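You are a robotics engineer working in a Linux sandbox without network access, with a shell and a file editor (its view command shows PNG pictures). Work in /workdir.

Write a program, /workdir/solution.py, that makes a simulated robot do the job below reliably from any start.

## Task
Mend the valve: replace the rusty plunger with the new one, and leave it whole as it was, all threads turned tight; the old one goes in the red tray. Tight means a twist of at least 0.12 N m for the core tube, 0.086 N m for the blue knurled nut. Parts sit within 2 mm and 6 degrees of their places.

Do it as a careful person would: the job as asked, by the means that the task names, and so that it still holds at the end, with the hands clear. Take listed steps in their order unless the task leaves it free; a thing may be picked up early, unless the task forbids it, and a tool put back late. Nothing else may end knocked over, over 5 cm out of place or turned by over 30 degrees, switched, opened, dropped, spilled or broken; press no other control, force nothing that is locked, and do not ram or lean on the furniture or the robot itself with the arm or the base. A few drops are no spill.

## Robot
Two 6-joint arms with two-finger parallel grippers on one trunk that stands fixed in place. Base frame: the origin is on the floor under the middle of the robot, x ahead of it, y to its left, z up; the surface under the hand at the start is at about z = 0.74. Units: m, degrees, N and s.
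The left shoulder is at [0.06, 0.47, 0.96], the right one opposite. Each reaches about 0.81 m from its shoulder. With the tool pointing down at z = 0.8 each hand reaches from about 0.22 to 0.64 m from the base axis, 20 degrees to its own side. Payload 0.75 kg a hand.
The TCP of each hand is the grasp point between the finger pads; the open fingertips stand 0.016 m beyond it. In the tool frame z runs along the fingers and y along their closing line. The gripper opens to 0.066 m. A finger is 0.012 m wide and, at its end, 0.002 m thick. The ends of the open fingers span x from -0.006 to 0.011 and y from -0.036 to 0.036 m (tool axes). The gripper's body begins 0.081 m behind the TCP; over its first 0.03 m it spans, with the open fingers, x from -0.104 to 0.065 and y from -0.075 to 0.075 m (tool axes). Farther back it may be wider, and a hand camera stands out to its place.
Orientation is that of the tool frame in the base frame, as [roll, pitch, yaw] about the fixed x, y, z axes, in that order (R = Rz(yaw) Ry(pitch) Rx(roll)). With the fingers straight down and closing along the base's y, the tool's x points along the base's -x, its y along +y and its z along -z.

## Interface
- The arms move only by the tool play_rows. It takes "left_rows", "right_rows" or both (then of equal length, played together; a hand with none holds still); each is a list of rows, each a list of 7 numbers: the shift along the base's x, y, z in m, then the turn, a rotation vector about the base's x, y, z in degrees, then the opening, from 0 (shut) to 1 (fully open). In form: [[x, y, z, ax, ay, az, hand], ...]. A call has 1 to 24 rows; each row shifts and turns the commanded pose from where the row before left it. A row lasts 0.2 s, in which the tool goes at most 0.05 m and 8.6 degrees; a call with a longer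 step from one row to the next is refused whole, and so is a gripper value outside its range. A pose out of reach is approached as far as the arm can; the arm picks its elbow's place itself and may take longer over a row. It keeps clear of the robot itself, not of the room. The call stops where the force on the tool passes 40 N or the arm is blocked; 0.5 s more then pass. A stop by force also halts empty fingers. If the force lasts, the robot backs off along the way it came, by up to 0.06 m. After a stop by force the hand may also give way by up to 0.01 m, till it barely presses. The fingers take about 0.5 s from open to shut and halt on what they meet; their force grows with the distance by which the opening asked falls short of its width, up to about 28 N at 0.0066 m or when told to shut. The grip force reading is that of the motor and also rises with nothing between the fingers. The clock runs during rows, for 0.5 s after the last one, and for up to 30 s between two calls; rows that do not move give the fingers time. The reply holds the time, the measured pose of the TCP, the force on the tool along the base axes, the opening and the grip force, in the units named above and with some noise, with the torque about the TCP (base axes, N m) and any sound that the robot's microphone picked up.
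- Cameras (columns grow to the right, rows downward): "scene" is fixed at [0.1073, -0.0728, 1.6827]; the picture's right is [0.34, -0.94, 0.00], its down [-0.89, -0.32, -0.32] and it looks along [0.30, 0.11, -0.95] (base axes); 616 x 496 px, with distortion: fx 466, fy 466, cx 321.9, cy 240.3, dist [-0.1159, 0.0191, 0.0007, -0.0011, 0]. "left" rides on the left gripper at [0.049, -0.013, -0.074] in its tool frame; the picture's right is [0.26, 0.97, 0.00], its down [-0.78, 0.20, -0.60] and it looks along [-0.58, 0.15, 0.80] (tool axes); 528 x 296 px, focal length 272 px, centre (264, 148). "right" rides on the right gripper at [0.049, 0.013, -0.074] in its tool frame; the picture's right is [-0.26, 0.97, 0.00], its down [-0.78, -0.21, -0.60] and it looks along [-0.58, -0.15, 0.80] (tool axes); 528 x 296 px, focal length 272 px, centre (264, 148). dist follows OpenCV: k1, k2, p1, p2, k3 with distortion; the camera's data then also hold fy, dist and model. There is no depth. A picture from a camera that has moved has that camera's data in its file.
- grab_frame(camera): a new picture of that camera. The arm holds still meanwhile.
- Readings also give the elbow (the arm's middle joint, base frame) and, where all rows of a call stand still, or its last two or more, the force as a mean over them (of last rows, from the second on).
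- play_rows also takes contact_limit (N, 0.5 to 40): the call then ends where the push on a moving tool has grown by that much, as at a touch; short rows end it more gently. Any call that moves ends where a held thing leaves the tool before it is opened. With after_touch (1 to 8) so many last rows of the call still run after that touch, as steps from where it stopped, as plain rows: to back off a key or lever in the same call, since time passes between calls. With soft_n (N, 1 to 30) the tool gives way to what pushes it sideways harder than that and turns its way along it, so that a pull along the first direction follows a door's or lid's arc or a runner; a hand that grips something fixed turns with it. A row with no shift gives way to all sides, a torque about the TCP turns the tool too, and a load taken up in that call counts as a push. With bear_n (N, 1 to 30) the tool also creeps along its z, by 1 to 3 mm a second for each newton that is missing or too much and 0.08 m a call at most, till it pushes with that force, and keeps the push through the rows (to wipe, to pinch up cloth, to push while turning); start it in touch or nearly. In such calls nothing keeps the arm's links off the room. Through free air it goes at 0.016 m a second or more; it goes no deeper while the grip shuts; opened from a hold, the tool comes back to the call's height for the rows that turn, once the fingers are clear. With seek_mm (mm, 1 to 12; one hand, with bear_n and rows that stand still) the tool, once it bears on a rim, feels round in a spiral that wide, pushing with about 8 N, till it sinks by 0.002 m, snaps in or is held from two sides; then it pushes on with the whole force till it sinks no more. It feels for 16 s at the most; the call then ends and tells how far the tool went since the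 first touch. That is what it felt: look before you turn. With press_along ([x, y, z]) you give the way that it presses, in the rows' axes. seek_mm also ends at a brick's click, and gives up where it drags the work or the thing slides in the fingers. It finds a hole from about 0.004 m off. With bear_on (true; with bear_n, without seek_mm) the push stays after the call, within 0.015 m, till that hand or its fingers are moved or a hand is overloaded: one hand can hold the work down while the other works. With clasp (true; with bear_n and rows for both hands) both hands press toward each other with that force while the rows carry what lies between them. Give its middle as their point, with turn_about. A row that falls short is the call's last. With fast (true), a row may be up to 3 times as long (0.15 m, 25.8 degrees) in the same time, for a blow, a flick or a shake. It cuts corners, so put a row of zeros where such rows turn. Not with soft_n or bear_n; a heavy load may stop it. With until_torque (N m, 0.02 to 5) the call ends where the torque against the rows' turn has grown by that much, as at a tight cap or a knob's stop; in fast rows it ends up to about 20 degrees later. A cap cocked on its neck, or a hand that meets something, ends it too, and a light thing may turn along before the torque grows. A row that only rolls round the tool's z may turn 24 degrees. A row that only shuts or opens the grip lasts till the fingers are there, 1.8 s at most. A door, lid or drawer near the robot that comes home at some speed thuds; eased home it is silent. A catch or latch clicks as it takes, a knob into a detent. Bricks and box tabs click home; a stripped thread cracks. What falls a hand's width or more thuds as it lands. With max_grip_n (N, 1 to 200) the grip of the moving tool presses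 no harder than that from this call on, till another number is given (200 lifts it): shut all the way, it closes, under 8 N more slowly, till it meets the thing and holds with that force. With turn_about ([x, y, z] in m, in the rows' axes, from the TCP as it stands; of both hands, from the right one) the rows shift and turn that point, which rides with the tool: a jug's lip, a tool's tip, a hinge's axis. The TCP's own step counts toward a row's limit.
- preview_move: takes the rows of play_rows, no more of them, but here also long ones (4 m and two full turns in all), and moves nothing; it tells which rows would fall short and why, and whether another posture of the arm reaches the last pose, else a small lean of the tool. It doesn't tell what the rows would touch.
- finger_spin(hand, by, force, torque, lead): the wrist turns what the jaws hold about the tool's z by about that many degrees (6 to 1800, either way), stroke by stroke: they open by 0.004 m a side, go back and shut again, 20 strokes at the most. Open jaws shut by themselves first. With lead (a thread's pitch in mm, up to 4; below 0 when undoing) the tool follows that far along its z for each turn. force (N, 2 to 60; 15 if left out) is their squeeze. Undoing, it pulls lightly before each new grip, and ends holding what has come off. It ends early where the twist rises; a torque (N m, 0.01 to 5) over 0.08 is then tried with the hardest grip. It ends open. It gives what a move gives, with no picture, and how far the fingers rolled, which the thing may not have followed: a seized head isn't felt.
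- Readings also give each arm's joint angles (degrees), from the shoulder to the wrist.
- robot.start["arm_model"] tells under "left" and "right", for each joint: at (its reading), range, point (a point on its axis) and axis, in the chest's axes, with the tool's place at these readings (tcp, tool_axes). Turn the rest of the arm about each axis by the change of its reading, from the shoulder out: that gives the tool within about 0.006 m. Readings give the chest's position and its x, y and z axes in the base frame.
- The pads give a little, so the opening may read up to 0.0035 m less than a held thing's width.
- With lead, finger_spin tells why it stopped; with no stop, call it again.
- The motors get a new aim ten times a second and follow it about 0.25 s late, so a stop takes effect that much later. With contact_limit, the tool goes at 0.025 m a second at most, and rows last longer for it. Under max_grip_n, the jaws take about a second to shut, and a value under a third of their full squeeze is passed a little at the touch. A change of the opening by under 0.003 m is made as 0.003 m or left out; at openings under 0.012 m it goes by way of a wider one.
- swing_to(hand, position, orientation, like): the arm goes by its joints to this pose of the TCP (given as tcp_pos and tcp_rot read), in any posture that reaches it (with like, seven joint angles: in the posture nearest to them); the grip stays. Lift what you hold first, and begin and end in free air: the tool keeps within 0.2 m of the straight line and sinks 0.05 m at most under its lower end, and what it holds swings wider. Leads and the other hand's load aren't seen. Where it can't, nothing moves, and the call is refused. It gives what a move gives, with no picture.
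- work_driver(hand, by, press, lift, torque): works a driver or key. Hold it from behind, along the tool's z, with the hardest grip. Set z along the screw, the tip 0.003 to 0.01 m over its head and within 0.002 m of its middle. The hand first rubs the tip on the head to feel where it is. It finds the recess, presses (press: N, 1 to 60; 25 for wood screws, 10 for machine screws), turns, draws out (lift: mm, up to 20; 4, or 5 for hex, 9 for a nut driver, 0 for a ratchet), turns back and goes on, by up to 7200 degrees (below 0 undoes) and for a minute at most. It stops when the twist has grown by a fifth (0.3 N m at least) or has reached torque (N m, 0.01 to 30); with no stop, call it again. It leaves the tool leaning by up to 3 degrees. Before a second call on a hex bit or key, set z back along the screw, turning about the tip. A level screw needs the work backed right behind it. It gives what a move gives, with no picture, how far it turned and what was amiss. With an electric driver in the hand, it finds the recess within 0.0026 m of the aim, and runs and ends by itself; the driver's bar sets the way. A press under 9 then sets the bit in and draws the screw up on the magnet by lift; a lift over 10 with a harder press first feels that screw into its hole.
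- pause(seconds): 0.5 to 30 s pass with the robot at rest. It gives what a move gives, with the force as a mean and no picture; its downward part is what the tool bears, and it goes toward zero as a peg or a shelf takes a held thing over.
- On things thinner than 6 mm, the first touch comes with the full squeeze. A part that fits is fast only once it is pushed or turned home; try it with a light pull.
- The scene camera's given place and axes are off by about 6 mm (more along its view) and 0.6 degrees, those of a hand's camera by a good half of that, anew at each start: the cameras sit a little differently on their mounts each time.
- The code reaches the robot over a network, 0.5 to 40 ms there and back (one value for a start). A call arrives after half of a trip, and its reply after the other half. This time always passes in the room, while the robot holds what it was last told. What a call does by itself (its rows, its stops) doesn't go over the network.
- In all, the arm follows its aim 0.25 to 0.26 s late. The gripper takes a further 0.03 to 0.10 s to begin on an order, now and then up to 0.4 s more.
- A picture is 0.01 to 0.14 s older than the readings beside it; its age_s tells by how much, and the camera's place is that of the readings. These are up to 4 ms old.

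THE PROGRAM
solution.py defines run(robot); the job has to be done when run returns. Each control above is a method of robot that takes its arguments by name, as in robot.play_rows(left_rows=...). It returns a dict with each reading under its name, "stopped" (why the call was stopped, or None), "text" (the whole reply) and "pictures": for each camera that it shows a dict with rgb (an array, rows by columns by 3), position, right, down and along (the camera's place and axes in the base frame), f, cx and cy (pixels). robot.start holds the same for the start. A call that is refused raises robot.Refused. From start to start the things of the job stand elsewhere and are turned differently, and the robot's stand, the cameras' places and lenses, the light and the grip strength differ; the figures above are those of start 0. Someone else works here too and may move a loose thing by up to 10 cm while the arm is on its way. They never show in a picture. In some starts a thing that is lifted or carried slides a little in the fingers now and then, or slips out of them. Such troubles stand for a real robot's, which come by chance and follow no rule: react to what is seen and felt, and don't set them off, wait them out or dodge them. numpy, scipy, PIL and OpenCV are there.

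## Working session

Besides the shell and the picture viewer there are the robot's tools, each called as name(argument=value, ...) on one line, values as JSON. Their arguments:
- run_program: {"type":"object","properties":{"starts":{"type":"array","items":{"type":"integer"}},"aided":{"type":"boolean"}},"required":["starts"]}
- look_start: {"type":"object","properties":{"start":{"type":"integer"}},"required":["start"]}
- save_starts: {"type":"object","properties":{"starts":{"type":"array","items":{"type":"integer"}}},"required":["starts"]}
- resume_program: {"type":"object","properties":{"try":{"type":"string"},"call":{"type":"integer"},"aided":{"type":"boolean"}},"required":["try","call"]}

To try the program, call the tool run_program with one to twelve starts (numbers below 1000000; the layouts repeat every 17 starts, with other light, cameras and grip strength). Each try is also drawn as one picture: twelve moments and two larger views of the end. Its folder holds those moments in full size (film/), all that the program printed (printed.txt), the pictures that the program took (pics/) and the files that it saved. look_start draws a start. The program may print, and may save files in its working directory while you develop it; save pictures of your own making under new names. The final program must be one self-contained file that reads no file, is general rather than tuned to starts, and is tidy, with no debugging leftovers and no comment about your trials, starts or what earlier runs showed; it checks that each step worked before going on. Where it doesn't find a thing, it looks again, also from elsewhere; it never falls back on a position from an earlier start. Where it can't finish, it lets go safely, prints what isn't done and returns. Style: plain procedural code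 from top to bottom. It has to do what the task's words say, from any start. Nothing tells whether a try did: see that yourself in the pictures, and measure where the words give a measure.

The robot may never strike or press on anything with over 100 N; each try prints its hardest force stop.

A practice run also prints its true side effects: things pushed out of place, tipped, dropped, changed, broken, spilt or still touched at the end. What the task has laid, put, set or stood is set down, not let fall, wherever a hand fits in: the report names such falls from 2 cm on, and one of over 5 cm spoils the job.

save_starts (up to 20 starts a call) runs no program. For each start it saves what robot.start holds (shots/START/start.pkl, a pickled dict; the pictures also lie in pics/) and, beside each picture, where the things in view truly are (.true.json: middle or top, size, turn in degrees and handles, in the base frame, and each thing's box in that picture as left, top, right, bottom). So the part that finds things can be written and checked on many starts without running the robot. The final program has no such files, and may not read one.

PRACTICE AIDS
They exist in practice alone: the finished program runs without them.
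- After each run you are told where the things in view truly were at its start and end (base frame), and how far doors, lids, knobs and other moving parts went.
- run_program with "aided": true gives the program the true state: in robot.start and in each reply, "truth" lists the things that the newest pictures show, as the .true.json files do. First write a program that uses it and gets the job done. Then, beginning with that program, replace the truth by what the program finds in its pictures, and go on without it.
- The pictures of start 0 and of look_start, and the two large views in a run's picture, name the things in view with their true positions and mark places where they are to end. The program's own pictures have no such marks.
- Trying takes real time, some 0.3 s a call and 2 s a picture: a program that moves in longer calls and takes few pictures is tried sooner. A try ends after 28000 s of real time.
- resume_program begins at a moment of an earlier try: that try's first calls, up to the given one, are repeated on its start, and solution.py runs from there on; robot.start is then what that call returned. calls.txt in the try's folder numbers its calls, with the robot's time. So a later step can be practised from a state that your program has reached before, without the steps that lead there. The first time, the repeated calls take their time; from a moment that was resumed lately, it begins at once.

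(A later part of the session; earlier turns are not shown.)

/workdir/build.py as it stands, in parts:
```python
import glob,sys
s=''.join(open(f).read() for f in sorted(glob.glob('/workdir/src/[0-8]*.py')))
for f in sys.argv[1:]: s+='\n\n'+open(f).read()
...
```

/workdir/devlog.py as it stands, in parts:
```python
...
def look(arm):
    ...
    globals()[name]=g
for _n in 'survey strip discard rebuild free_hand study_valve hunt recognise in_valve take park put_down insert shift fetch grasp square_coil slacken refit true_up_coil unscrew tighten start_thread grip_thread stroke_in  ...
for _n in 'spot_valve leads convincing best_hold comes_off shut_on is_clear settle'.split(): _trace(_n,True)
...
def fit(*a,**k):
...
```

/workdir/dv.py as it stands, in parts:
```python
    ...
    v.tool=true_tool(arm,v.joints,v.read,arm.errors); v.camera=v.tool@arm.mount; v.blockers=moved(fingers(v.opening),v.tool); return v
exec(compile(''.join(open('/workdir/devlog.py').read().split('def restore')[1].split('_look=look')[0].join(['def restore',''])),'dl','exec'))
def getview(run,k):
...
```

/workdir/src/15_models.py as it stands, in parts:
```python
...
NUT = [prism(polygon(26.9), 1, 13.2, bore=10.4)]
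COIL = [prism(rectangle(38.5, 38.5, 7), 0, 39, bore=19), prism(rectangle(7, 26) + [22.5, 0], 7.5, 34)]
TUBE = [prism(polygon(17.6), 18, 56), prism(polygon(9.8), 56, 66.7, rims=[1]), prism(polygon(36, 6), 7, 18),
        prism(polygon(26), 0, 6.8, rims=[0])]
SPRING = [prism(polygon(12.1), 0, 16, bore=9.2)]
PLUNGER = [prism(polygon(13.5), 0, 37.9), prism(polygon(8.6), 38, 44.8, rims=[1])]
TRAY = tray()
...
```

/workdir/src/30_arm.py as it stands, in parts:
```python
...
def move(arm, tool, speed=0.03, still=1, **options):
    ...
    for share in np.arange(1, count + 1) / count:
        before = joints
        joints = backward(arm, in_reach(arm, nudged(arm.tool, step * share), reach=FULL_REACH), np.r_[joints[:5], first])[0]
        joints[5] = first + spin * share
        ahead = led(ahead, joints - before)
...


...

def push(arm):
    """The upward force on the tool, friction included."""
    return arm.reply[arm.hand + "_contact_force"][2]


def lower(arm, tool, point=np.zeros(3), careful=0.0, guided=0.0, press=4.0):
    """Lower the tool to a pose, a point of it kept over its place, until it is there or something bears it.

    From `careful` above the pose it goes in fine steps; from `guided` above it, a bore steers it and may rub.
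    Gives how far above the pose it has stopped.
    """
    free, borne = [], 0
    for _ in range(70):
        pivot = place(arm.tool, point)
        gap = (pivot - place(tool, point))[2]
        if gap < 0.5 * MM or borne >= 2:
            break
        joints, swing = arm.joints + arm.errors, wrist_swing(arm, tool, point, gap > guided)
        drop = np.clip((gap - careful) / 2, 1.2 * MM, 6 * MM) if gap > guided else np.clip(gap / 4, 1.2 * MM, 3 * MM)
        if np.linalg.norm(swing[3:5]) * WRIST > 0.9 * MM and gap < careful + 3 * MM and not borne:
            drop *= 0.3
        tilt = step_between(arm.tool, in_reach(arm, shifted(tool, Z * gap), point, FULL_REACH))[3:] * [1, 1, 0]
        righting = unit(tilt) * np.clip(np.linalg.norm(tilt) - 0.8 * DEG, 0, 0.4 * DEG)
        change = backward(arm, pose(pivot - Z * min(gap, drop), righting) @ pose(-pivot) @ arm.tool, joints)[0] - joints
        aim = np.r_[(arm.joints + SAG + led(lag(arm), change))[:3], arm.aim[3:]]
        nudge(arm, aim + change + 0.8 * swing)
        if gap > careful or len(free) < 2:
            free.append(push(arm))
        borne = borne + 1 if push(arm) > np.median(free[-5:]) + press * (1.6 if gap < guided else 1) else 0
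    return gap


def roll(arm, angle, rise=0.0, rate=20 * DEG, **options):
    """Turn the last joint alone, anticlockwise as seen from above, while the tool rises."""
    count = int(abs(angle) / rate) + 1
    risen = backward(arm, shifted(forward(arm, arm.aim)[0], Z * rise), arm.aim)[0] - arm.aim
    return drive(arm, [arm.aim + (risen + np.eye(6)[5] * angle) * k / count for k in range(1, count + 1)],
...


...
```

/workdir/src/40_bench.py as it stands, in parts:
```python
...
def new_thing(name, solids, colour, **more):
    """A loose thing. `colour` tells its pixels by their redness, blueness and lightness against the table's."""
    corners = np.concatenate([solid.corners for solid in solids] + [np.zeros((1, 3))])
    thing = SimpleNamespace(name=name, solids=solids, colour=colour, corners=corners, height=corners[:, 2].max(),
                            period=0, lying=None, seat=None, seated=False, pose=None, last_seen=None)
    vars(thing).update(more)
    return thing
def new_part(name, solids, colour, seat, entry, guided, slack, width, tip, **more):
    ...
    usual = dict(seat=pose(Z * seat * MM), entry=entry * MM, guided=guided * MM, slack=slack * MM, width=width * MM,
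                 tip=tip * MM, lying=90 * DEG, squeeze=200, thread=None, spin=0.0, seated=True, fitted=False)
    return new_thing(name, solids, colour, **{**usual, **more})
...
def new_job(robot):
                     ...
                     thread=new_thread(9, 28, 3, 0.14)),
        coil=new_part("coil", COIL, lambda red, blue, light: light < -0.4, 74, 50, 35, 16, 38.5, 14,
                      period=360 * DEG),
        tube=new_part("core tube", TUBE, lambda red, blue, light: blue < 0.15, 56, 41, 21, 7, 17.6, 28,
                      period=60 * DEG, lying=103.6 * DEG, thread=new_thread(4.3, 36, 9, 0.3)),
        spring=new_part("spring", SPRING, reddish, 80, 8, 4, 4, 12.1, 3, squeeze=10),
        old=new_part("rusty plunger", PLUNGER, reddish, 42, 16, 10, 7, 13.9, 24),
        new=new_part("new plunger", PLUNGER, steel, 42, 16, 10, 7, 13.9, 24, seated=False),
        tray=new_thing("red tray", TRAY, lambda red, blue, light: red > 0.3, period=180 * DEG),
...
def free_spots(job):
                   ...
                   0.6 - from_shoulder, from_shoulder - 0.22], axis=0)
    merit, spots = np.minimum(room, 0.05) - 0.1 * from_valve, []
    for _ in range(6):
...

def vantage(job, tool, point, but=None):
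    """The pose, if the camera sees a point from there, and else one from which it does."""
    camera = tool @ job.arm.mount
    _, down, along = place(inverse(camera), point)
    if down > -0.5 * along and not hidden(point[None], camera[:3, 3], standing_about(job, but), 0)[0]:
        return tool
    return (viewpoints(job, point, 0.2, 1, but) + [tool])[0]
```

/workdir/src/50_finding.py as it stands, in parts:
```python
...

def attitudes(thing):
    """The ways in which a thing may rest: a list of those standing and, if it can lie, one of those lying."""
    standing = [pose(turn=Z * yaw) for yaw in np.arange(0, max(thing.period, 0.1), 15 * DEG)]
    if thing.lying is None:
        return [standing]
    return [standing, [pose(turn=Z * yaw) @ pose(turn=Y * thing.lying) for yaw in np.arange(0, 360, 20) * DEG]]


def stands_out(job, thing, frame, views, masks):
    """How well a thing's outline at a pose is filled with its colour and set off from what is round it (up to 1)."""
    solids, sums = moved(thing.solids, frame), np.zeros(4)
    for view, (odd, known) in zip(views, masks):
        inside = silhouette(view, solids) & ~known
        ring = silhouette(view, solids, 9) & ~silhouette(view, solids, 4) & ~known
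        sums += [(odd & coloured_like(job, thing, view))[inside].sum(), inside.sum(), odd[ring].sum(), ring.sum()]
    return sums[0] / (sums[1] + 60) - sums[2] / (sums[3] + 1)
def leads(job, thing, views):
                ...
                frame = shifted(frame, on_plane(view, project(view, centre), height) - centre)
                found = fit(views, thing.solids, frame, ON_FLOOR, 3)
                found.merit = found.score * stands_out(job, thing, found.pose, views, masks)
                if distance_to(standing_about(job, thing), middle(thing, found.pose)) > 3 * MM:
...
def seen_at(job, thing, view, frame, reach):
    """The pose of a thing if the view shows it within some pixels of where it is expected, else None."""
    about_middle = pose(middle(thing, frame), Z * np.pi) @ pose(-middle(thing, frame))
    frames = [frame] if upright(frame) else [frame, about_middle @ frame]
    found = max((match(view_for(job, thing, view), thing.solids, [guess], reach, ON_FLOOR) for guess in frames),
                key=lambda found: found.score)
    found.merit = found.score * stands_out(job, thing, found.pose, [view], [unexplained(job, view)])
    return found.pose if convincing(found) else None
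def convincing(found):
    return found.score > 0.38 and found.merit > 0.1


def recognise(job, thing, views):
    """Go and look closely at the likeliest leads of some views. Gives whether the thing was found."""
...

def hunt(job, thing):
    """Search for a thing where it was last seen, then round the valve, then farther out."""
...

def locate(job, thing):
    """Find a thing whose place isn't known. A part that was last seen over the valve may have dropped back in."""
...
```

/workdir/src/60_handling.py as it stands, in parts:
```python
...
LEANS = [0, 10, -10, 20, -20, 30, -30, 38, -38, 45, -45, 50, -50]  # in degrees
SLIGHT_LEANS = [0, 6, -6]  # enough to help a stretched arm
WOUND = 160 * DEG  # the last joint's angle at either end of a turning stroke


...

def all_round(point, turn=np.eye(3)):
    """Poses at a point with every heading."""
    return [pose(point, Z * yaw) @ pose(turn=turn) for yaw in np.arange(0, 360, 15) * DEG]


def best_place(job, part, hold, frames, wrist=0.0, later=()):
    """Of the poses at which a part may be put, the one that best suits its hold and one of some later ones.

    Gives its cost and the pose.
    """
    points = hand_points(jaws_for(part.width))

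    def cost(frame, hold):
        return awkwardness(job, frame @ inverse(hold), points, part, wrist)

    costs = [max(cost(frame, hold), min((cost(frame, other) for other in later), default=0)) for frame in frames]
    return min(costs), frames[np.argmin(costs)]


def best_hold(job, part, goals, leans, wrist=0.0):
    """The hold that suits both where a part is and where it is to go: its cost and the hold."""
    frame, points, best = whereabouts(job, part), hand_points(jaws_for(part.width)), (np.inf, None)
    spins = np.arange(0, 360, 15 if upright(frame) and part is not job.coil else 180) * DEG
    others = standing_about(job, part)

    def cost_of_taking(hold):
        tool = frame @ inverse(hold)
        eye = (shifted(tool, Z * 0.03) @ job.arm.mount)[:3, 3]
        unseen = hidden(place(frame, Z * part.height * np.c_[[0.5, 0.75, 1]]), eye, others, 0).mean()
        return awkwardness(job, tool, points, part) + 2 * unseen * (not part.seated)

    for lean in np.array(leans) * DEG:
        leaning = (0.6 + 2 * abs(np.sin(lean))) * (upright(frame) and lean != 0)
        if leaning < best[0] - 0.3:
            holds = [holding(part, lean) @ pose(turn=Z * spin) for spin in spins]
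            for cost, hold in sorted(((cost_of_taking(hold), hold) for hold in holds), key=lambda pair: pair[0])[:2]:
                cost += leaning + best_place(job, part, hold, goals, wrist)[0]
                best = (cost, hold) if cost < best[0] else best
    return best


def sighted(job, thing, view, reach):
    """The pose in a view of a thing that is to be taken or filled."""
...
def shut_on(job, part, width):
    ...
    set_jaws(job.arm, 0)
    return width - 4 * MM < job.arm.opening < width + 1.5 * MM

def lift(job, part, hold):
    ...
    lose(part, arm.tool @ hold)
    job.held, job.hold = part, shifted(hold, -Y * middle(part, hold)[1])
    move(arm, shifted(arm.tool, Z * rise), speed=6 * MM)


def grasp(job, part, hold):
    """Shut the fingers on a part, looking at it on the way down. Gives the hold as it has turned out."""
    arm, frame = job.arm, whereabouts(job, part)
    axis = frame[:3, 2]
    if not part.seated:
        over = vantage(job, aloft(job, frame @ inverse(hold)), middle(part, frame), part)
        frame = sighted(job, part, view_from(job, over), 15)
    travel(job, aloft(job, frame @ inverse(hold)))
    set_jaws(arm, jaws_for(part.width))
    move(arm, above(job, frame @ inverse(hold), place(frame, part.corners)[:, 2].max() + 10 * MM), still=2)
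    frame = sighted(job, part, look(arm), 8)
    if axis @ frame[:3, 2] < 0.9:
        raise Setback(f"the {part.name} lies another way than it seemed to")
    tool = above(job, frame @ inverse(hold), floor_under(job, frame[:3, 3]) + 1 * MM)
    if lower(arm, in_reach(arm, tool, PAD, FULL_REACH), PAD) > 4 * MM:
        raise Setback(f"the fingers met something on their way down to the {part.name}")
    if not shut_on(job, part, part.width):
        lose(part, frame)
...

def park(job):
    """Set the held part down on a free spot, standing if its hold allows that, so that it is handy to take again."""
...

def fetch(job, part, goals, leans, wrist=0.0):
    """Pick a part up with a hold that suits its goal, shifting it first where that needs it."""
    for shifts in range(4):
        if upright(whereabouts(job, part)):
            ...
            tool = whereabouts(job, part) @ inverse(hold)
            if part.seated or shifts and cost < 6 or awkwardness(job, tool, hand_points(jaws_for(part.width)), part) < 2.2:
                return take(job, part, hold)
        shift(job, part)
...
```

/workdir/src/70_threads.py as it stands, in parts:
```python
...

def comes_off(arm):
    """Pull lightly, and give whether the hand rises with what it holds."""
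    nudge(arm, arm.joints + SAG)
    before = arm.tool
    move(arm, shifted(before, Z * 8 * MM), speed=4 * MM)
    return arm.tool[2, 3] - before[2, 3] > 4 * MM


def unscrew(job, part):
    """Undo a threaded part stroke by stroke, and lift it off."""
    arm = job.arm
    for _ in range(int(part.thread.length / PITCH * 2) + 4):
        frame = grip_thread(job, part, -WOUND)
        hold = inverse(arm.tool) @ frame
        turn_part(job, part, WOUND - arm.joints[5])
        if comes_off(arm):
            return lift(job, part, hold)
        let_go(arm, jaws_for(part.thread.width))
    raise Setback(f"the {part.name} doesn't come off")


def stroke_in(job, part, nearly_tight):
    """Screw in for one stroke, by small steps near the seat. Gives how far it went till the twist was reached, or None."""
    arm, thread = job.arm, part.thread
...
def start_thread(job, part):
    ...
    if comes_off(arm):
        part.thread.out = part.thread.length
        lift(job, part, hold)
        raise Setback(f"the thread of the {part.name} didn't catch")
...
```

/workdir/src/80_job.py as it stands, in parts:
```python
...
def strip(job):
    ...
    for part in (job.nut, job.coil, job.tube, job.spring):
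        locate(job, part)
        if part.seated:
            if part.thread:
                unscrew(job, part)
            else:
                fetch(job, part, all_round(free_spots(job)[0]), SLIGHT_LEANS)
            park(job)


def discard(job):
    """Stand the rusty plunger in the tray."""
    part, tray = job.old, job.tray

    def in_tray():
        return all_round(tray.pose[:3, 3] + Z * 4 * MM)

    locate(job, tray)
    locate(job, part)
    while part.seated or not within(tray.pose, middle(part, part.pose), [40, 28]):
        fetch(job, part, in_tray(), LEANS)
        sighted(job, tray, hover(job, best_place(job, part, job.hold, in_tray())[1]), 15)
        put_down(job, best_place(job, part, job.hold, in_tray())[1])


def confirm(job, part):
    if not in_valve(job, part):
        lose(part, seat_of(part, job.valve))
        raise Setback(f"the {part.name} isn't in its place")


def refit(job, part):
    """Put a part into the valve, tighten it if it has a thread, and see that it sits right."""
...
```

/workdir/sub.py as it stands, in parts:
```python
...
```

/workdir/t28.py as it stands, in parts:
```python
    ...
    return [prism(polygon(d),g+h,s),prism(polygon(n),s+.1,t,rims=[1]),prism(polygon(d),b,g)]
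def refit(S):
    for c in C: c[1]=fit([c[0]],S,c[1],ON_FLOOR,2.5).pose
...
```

```bash
cd /workdir; cp -r src src_036; cat > e.py <<'E'
from sub import *
sub('15','''COIL = [prism(rectangle(38.5, 38.5, 7), 0, 39, bore=19), prism(rectangle(7, 26) + [22.5, 0], 7.5, 34)]
''','''COIL = [prism(rectangle(38.5, 38.5, 7), 0, 39, bore=19), prism(rectangle(7, 26) + [22.5, 0], 7.5, 34),
        prism(rectangle(24, 23) + [0, 20], 19.2, 19.3, pose(turn=X * np.pi / 2), rims=[1])]  # body, connector, label
''')
sub('15','''PLUNGER = [prism(polygon(13.5), 0, 37.9), prism(polygon(8.6), 38, 44.8, rims=[1])]''',
'''PLUNGER = [prism(polygon(13.5), 11.4, 37.7), prism(polygon(8.6), 37.8, 44.6, rims=[1]), prism(polygon(13.5), 0, 11.4)]''')

cut('30','def lower(','def roll(','''def lower(arm, tool, point=np.zeros(3), careful=0.0, guided=0.0, press=4.0):
    """Lower the tool to a pose, a point of it kept over its place, until it is there or something bears it.

    From `careful` above the pose it goes in fine steps; from `guided` above it, a bore steers it and may rub.
    Gives how far above the pose it has stopped.
    """
    free, borne, went = [], 0, np.zeros(6)
    for _ in range(70):
        pivot = place(arm.tool, point)
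        gap = (pivot - place(tool, point))[2]
        if gap < 0.5 * MM or borne >= 2 or free and np.linalg.norm(force(arm) - free[0]) > 18:
            break
        joints, swing = arm.joints + arm.errors, wrist_swing(arm, tool, point, gap > guided)
        drop = np.clip((gap - careful) / 2, 1.2 * MM, 6 * MM) if gap > guided else np.clip(gap / 4, 1.2 * MM, 3 * MM)
        if np.linalg.norm(swing[3:5]) * WRIST > 0.9 * MM and gap < careful + 3 * MM and not borne:
            drop *= 0.3
        tilt = step_between(arm.tool, in_reach(arm, shifted(tool, Z * gap), point, FULL_REACH))[3:] * [1, 1, 0]
        righting = unit(tilt) * np.clip(np.linalg.norm(tilt) - 0.8 * DEG, 0, 0.4 * DEG)
        next_pose = pose(pivot - Z * min(gap, drop), righting) @ pose(-pivot) @ arm.tool
        change = backward(arm, next_pose, joints)[0] - joints
        ahead = np.where(went * change > 0.3 * change ** 2, lag(arm), led(lag(arm), change))  # no lead once under way
        nudge(arm, np.r_[(arm.joints + SAG + ahead)[:3], arm.aim[3:]] + change + 0.8 * swing)
        went = arm.joints + arm.errors - joints
        if gap > careful or len(free) < 2:
            free.append(force(arm))
        bearing = force(arm)[2] - min(np.median(free[-5:], axis=0)[2], free[0][2] + 3)
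        borne = borne + 1 if bearing > press * (1.6 if gap < guided else 1) else 0
    return gap


''')
sub('30','''def push(arm):
    """The upward force on the tool, friction included."""
    return arm.reply[arm.hand + "_contact_force"][2]''','''def force(arm):
    """The force on the tool, friction included."""
    return np.array(arm.reply[arm.hand + "_contact_force"])''')
sub('30','''        before = joints
        joints = backward(arm, in_reach(arm, nudged(arm.tool, step * share), reach=FULL_REACH), np.r_[joints[:5], first])[0]
''','''        before, waypoint = joints, in_reach(arm, nudged(arm.tool, step * share), reach=FULL_REACH)
        joints = backward(arm, waypoint, np.r_[joints[:5], first])[0]
''')

sub('40','period=0, lying=None, seat=None','period=0, rests=[0 * X], seat=None')
sub('40','tip=tip * MM, lying=90 * DEG, squeeze','tip=tip * MM, rests=[0 * X, 90 * Y], squeeze')
sub('40','''                      period=360 * DEG),''','''                      period=360 * DEG, rests=[0 * X, -90 * Y, 180 * Y, 90 * X, -90 * X]),''')
sub('40','lying=103.6 * DEG','rests=[0 * X, 103.6 * Y]')
sub('40','80, 8, 4, 4, 12.1, 3, squeeze','80, 8, 4, 4, 12.1, 4.5, squeeze')
sub('40','13.9, 24, seated=False)','13.9, 24, seated=False,\n                     rests=[0 * X, 90 * Y, 180 * Y])')
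sub('40','''    """A loose thing. `colour` tells its pixels by their redness, blueness and lightness against the table's."""''',
'''    """A loose thing.

    `colour` tells its pixels by their redness, blueness and lightness against the table's. `period` is the turn about
    its axis after which it looks the same again, and `rests` are the turns, in degrees, with which it can lie still.
    """''')
sub('40','''    merit, spots = np.minimum(room, 0.05) - 0.1 * from_valve, []''',
'''    merit, spots = np.minimum(room, 0.05) + 0.3 * np.minimum(spread_from(job.bare), 0.1) - 0.1 * from_valve, []''')
cut('40','def vantage(',None,'''def vantage(job, tool, point, but=None):
    """A pose from which the camera sees a point: the given one, drawn back a little if need be, or else another."""
    for back in (0, 0.03, 0.06):
        drawn = in_reach(job.arm, shifted(tool, level(heading(tool[:3, 0])) * back), reach=FULL_REACH)
        camera = drawn @ job.arm.mount
        _, down, along = place(inverse(camera), point)
        if down > -0.47 * along and not hidden(point[None], camera[:3, 3], standing_about(job, but), 0)[0]:
            return drawn
    return (viewpoints(job, point, 0.2, 1, but) + [tool])[0]


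''')

cut('50','def attitudes(','def stands_out','''def attitudes(thing):
    """For each way in which a thing can rest, its poses with all headings that look different."""
    rests = [pose(turn=rest * DEG) for rest in thing.rests]
    periods = [max(thing.period, 0.1) if abs(rest[2, 2]) > 0.9 else 2 * np.pi for rest in rests]
    return [[pose(turn=Z * yaw) @ rest for yaw in np.arange(0, period, 15 * DEG)]
            for rest, period in zip(rests, periods)]


def either_way(thing, frame):
    """The pose and, if the thing lies, the pose with its ends the other way round."""
    turned = pose(middle(thing, frame), Z * np.pi) @ pose(-middle(thing, frame)) @ frame
    return [frame] if abs(frame[2, 2]) > 0.9 else [frame, turned]


''')
sub('50','''                found = fit(views, thing.solids, frame, ON_FLOOR, 3)
''','''                found = max((fit(views, thing.solids, guess, ON_FLOOR, 3) for guess in either_way(thing, frame)),
                            key=lambda found: found.score)
''')
sub('50','''    about_middle = pose(middle(thing, frame), Z * np.pi) @ pose(-middle(thing, frame))
    frames = [frame] if upright(frame) else [frame, about_middle @ frame]
    found = max((match(view_for(job, thing, view), thing.solids, [guess], reach, ON_FLOOR) for guess in frames),
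                key=lambda found: found.score)
''','''    found = match(view_for(job, thing, view), thing.solids, [frame], reach, ON_FLOOR)
''')
sub('50','found.score > 0.38 and','found.score > 0.33 and')
cut('50','def recognise(','def hunt(','''def examine(job, thing, point):
    """Look closely at a point from several sides. Gives whether the thing is there."""
    views = [view_from(job, tool) for tool in viewpoints(job, point, 0.19, 3)]
    for found in leads(job, thing, views)[:1]:
        if convincing(found):
            thing.pose = thing.last_seen = found.pose
            return True
    return False


def recognise(job, thing, views):
    """Follow up the likeliest leads of some views. Gives whether the thing was found."""
    return any(lead.merit > 0.06 and examine(job, thing, middle(thing, lead.pose))
               for lead in leads(job, thing, views)[:2])


''')
E
python e.py; grep -n "push(" src/*.py
```

```text
(no output)
```

```bash
cd /workdir; cat > e.py <<'E'
from sub import *
sub('40','74, 50, 35, 16, 38.5, 14,','74, 50, 35, 16, 38.5, 9,')
sub('60','''SLIGHT_LEANS = [0, 6, -6]  # enough to help a stretched arm
''','''SLIGHT_LEANS = [0, 6, -6]  # enough to help a stretched arm
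TIPPING_LEANS = [side * lean for lean in (45, 40, 50, 55, 135, 130, 140, 125) for side in (1, -1)]
''')
cut('60','def all_round(','def sighted(','''def all_round(point, turn=np.eye(3)):
    """Poses at a point with every heading."""
    return [pose(point, Z * yaw) @ pose(turn=turn) for yaw in np.arange(0, 360, 15) * DEG]


def resting(job, part, spot, turn):
    return [grounded(job, part, frame, spot) for frame in all_round(spot, turn)]


def plain_leans(frame):
    """The leans with which a part is taken from above and set down again as it is."""
    tilt = np.degrees(np.arccos(frame[2, 2].clip(-1, 1)))
    return LEANS if upright(frame) else [side * (tilt + lean) for lean in LEANS[:5] for side in (1, -1)]


def sides(job, part, frame):
    """The turns of a part in the hand that bring sides of it between the fingers which they can get at."""
    spins = [pose(turn=Z * spin * DEG) for spin in range(0, 360, 15 if upright(frame) and part is not job.coil else 180)]
    if abs(frame[2, 1]) > 0.9:  # it lies on one of its usual sides, so it is taken by its ends
        centre = pose(Z * part.height / 2)
        return [spin @ centre @ pose(turn=np.array([Y, Z, X])) @ inverse(centre) for spin in spins]
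    return spins


def best_place(job, part, hold, frames, wrist=0.0, later=()):
    """Of the poses at which a part may be put, the one that best suits its hold and one of some later ones.

    Gives its cost and the pose.
    """
    points = hand_points(jaws_for(part.width))

    def cost(frame, hold):
        tool = frame @ inverse(hold)
        too_deep = np.clip(table(job) + 2 * MM - place(tool, points)[:, 2].min(), 0, 5 * MM)
        return awkwardness(job, shifted(tool, Z * too_deep), points, part, wrist)

    costs = [max(cost(frame, hold), min((cost(frame, other) for other in later), default=0)) for frame in frames]
    return min(costs), frames[np.argmin(costs)]


def best_hold(job, part, goals, leans, wrist=0.0):
    """The hold that suits both where a part is and where it is to go: its cost and the hold."""
    frame, points, best = whereabouts(job, part), hand_points(jaws_for(part.width)), (np.inf, None)
    others = standing_about(job, part)

    def cost_of_taking(hold):
        tool = frame @ inverse(hold)
        eye = (shifted(tool, Z * 0.03) @ job.arm.mount)[:3, 3]
        unseen = hidden(place(frame, Z * part.height * np.c_[[0.5, 0.75, 1]]), eye, others, 0).mean()
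        return awkwardness(job, tool, points, part) + 2 * unseen * (not part.seated)

    for lean in np.array(leans) * DEG:
        leaning = (0.6 + 2 * abs(np.sin(lean))) * (upright(frame) and lean != 0)
        if leaning < best[0] - 0.3:
            holds = [holding(part, lean) @ side for side in sides(job, part, frame)]
            for cost, hold in sorted(((cost_of_taking(hold), hold) for hold in holds), key=lambda pair: pair[0])[:2]:
                if cost + leaning < best[0]:
                    cost += leaning + best_place(job, part, hold, goals, wrist)[0]
                    best = (cost, hold) if cost < best[0] else best
    return best


''')
sub('60','width - 4 * MM < job.arm.opening','width - 3.2 * MM < job.arm.opening')
sub('60','''    job.held, job.hold = part, shifted(hold, -Y * middle(part, hold)[1])
''','''    job.held, job.hold = part, shifted(hold, -Y * middle(part, hold)[1])
    if part.thread:
        part.thread.out = part.thread.length
''')
cut('60','def grasp(','    if not shut_on(job, part, part.width):','''def grasp(job, part, hold):
    """Shut the fingers on a part, looking at it on the way down. Gives the hold as it has turned out."""
    arm, frame = job.arm, whereabouts(job, part)
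    if not part.seated:
        over = vantage(job, aloft(job, frame @ inverse(hold)), middle(part, frame), part)
        frame = sighted(job, part, view_from(job, over), 15)
    travel(job, aloft(job, frame @ inverse(hold)))
    set_jaws(arm, jaws_for(part.width))
    move(arm, above(job, frame @ inverse(hold), place(frame, part.corners)[:, 2].max() + 10 * MM), still=2)
    frame = sighted(job, part, look(arm), 8)
    tool = above(job, frame @ inverse(hold), place(frame, part.corners)[:, 2].min() + 1.5 * MM)
    tool = in_reach(arm, tool, PAD, FULL_REACH)
    if lower(arm, tool, PAD) > 4 * MM:
        lose(part, frame)
        raise Setback(f"the fingers met something on their way down to the {part.name}")
    settle(arm, tool, PAD, within=0.8 * MM, height=1.8 * MM, tries=4)
''')
cut('60','def park(','def fetch(','''def resting_turn(job):
    """The turn with which the held part can be set down: upright, or as near to that as its hold allows."""
    rests = [pose(turn=rest * DEG) for rest in job.held.rests]
    return min(rests, key=lambda rest: max((rest @ inverse(job.hold))[2, 2], -0.5))[:3, :3]


def park(job):
    """Set the held part down on a free spot so that it is handy to take again."""
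    part, turn, choices = job.held, resting_turn(job), []
    if upright(turn):
        later = [holding(part, 0) @ pose(turn=Z * np.arctan2(*job.hold[1, :2]))]
    else:
        later = [holding(part, lean * DEG) @ side for lean in (50, -50, 135, -135) for side in sides(job, part, turn)]
    for rank, spot in enumerate(free_spots(job)):
        cost, frame = best_place(job, part, job.hold, resting(job, part, spot, turn), later=later)
        choices.append((cost + 0.15 * rank, spot, frame))
    choices.sort(key=lambda choice: choice[0])
    clear = (frame for cost, spot, frame in choices if cost < 5 and is_clear(job, hover(job, frame), spot))
    put_down(job, next(clear, choices[0][2]))


def shift(job, part):
    """Move a part that is awkward to take to a free spot. One that isn't upright is tipped a step toward that.

    To tip it, the hand leans one way as it takes the part and the other way as it sets it down.
    """
    spot, cost = free_spots(job)[0], np.inf
    if part.pose[2, 2] < -0.9 and not part.period:
        part.pose = best_place(job, part, holding(part, 135 * DEG), all_round(part.pose[:3, 3], part.pose[:3, :3]))[1]
    if not upright(part.pose):
        turn = part.rests[1] * DEG * (part.pose[2, 2] < -0.9 or abs(part.pose[2, 1]) > 0.9)
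        cost, hold = best_hold(job, part, resting(job, part, spot, turn), TIPPING_LEANS)
    if cost > 5:
        hold = best_hold(job, part, resting(job, part, spot, part.pose[:3, :3]), plain_leans(part.pose))[1]
    take(job, part, hold)
    park(job)
    if not examine(job, part, middle(part, part.pose)):
        lose(part, part.pose)
        raise Setback(f"the {part.name} hasn't stayed where it was put")


''')
sub('60','''            if part.seated or shifts and cost < 6 or awkwardness(job, tool, hand_points(jaws_for(part.width)), part) < 2.2:
''','''            handy = awkwardness(job, tool, hand_points(jaws_for(part.width)), part) < 2.2
            if part.seated or handy or shifts and cost < 6:
''')
sub('60','for shifts in range(4):','for shifts in range(5):')

cut('70','def comes_off(','def stroke_in(','''def comes_off(arm):
    """Pull lightly, and give whether what the hand holds rises with it, rather than sliding in the fingers."""
    nudge(arm, arm.joints + SAG)
    before = arm.tool
    move(arm, shifted(before, Z * 8 * MM), speed=4 * MM)
    risen = arm.tool[2, 3] - before[2, 3]
    return risen > 7.5 * MM or risen > 2.5 * MM and force(arm)[2] > -7


def unscrew(job, part):
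    """Undo a threaded part stroke by stroke, and lift it off."""
    arm, thread = job.arm, part.thread
    for _ in range(int(thread.length / PITCH * 2) + 4):
        frame = grip_thread(job, part, -WOUND)
        hold = inverse(arm.tool) @ frame
        turn_part(job, part, WOUND - arm.joints[5])
        if thread.out > thread.length - PITCH and comes_off(arm):
            return lift(job, part, hold)
        let_go(arm, jaws_for(thread.width))
    raise Setback(f"the {part.name} doesn't come off")


''')
sub('70','''        part.thread.out = part.thread.length
        lift(''','''        lift(''')

sub('80','''        locate(job, part)
        if part.seated:
            if part.thread:
                unscrew(job, part)
            else:
                fetch(job, part, all_round(free_spots(job)[0]), SLIGHT_LEANS)
            park(job)
''','''        locate(job, part)
        if part.seated:
            if part.thread:
                unscrew(job, part)
            else:
                confirm(job, part)
                fetch(job, part, all_round(free_spots(job)[0]), SLIGHT_LEANS)
            park(job)
''')
cut('80','def discard(','def confirm(','''def discard(job):
    """Set the rusty plunger down in the tray."""
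    part, tray = job.old, job.tray

    def in_tray():
        return best_place(job, part, job.hold, resting(job, part, tray.pose[:3, 3], resting_turn(job)))[1]

    locate(job, tray)
    locate(job, part)
    while part.seated or not within(tray.pose, middle(part, part.pose), [44, 32]):
        frame = whereabouts(job, part)
        take(job, part, best_hold(job, part, resting(job, part, tray.pose[:3, 3], frame[:3, :3]), plain_leans(frame))[1])
        sighted(job, tray, hover(job, in_tray()), 15)
        put_down(job, in_tray())


''')
cut('80','def confirm(','def refit(','')
sub('50','def locate(','''def confirm(job, part):
    if not in_valve(job, part):
        lose(part, seat_of(part, job.valve))
        raise Setback(f"the {part.name} isn't in its place")


def locate(''')
sub('devlog.py',"hunt recognise in_valve","hunt recognise examine in_valve")
E
python e.py; python build.py devlog.py; python -c "import solution"; grep -n "lying" src/*.py; sed -n '/> fetch new plunger/,$p' runs/036_start16/dev.txt | grep -v '^ *\. ' | cut -c1-170 | head -60
```

```text
    > fetch new plunger 0 call 394
      > shift new plunger call 394
        = best_hold new plunger -> (16.62, <[24.3  0.  33.2] z[-71   0 -71] y180>)
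        = best_hold new plunger -> (3.769, <[-26.4   0.   12.5] z[100   0   0] y117>)
        > take new plunger <[-26.4   0.   12.5] z[100   0   0] y117> call 394
          > grasp new plunger <[-26.4   0.   12.5] z[100   0   0] y117> call 394
            look 40 call 401
            = convincing fit 0.53 m0.35 n48 <[382.3 205.3 746.8] z[71 70  0] y-129> -> True
            look 41 call 407
            = convincing fit 0.54 m0.23 n86 <[380.8 205.2 746.1] z[71 70  0] y43> -> True
          ! grasp the new plunger lies another way than it seemed to
        ! take the new plunger lies another way than it seemed to
      ! shift the new plunger lies another way than it seemed to
    ! fetch the new plunger lies another way than it seemed to
  ! refit the new plunger lies another way than it seemed to
! rebuild the new plunger lies another way than it seemed to
##### Setback: the new plunger lies another way than it seemed to call 407
> free_hand  call 407
> rebuild  call 408
  > refit new plunger call 408
    > fetch new plunger 0 call 408
      > shift new plunger call 408
        = best_hold new plunger -> (5.749, <[-17.1   0.   33.2] z[ 71   0 -71] y0>)
        = best_hold new plunger -> (0.7485, <[33.6  0.  12.5] z[-100    0    0] y180>)
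        > take new plunger <[33.6  0.  12.5] z[-100    0    0] y180> call 408
          > grasp new plunger <[33.6  0.  12.5] z[-100    0    0] y180> call 408
            look 42 call 414
            = convincing fit 0.46 m0.23 n32 <[409.3 231.4 746.2] z[-72 -70   0] y-132> -> True
            look 43 call 420
            = convincing fit 0.57 m0.15 n83 <[376.1 200.2 746. ] z[70 71  0] y-133> -> True
            > lower <[399.8 224.1 764.7] z[   0    0 -100] y-135> call 420
            ! lower stopped in row 2 (left hand): the force on the tool passed its limit at 40 N (the readings are from after the stop); the commanded pose is now the mea
          ! grasp stopped in row 2 (left hand): the force on the tool passed its limit at 40 N (the readings are from after the stop); the commanded pose is now the measu
        ! take stopped in row 2 (left hand): the force on the tool passed its limit at 40 N (the readings are from after the stop); the commanded pose is now the measured
      ! shift stopped in row 2 (left hand): the force on the tool passed its limit at 40 N (the readings are from after the stop); the commanded pose is now the measured 
    ! fetch stopped in row 2 (left hand): the force on the tool passed its limit at 40 N (the readings are from after the stop); the commanded pose is now the measured on
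  ! refit stopped in row 2 (left hand): the force on the tool passed its limit at 40 N (the readings are from after the stop); the commanded pose is now the measured one
! rebuild stopped in row 2 (left hand): the force on the tool passed its limit at 40 N (the readings are from after the stop); the commanded pose is now the measured one
##### Setback: stopped in row 2 (left hand): the force on the tool passed its limit at 40 N (the readings are from after the stop); the commanded pose is now the measured
> free_hand  call 464
> rebuild  call 465
  > refit new plunger call 465
    > fetch new plunger 0 call 465
      > shift new plunger call 465
        = best_hold new plunger -> (5.211, <[27.8  0.  29.4] z[-82   0 -57] y180>)
        = best_hold new plunger -> (0.6815, <[33.6  0.  12.5] z[-100    0    0] y180>)
        > take new plunger <[33.6  0.  12.5] z[-100    0    0] y180> call 465
          > grasp new plunger <[33.6  0.  12.5] z[-100    0    0] y180> call 465
            look 44 call 475
            = convincing fit 0.53 m0.30 n43 <[409.5 232.1 745.9] z[-71 -71   0] y5> -> True
            look 45 call 481
            = convincing fit 0.55 m0.25 n85 <[408.3 232.5 745.7] z[-71 -70   0] y44> -> True
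          ! grasp the new plunger lies another way than it seemed to
        ! take the new plunger lies another way than it seemed to
      ! shift the new plunger lies another way than it seemed to
    ! fetch the new plunger lies another way than it seemed to
  ! refit the new plunger lies another way than it seemed to
! rebuild the new plunger lies another way than it seemed to
##### Setback: the new plunger lies another way than it seemed to call 481
> free_hand  call 481
```

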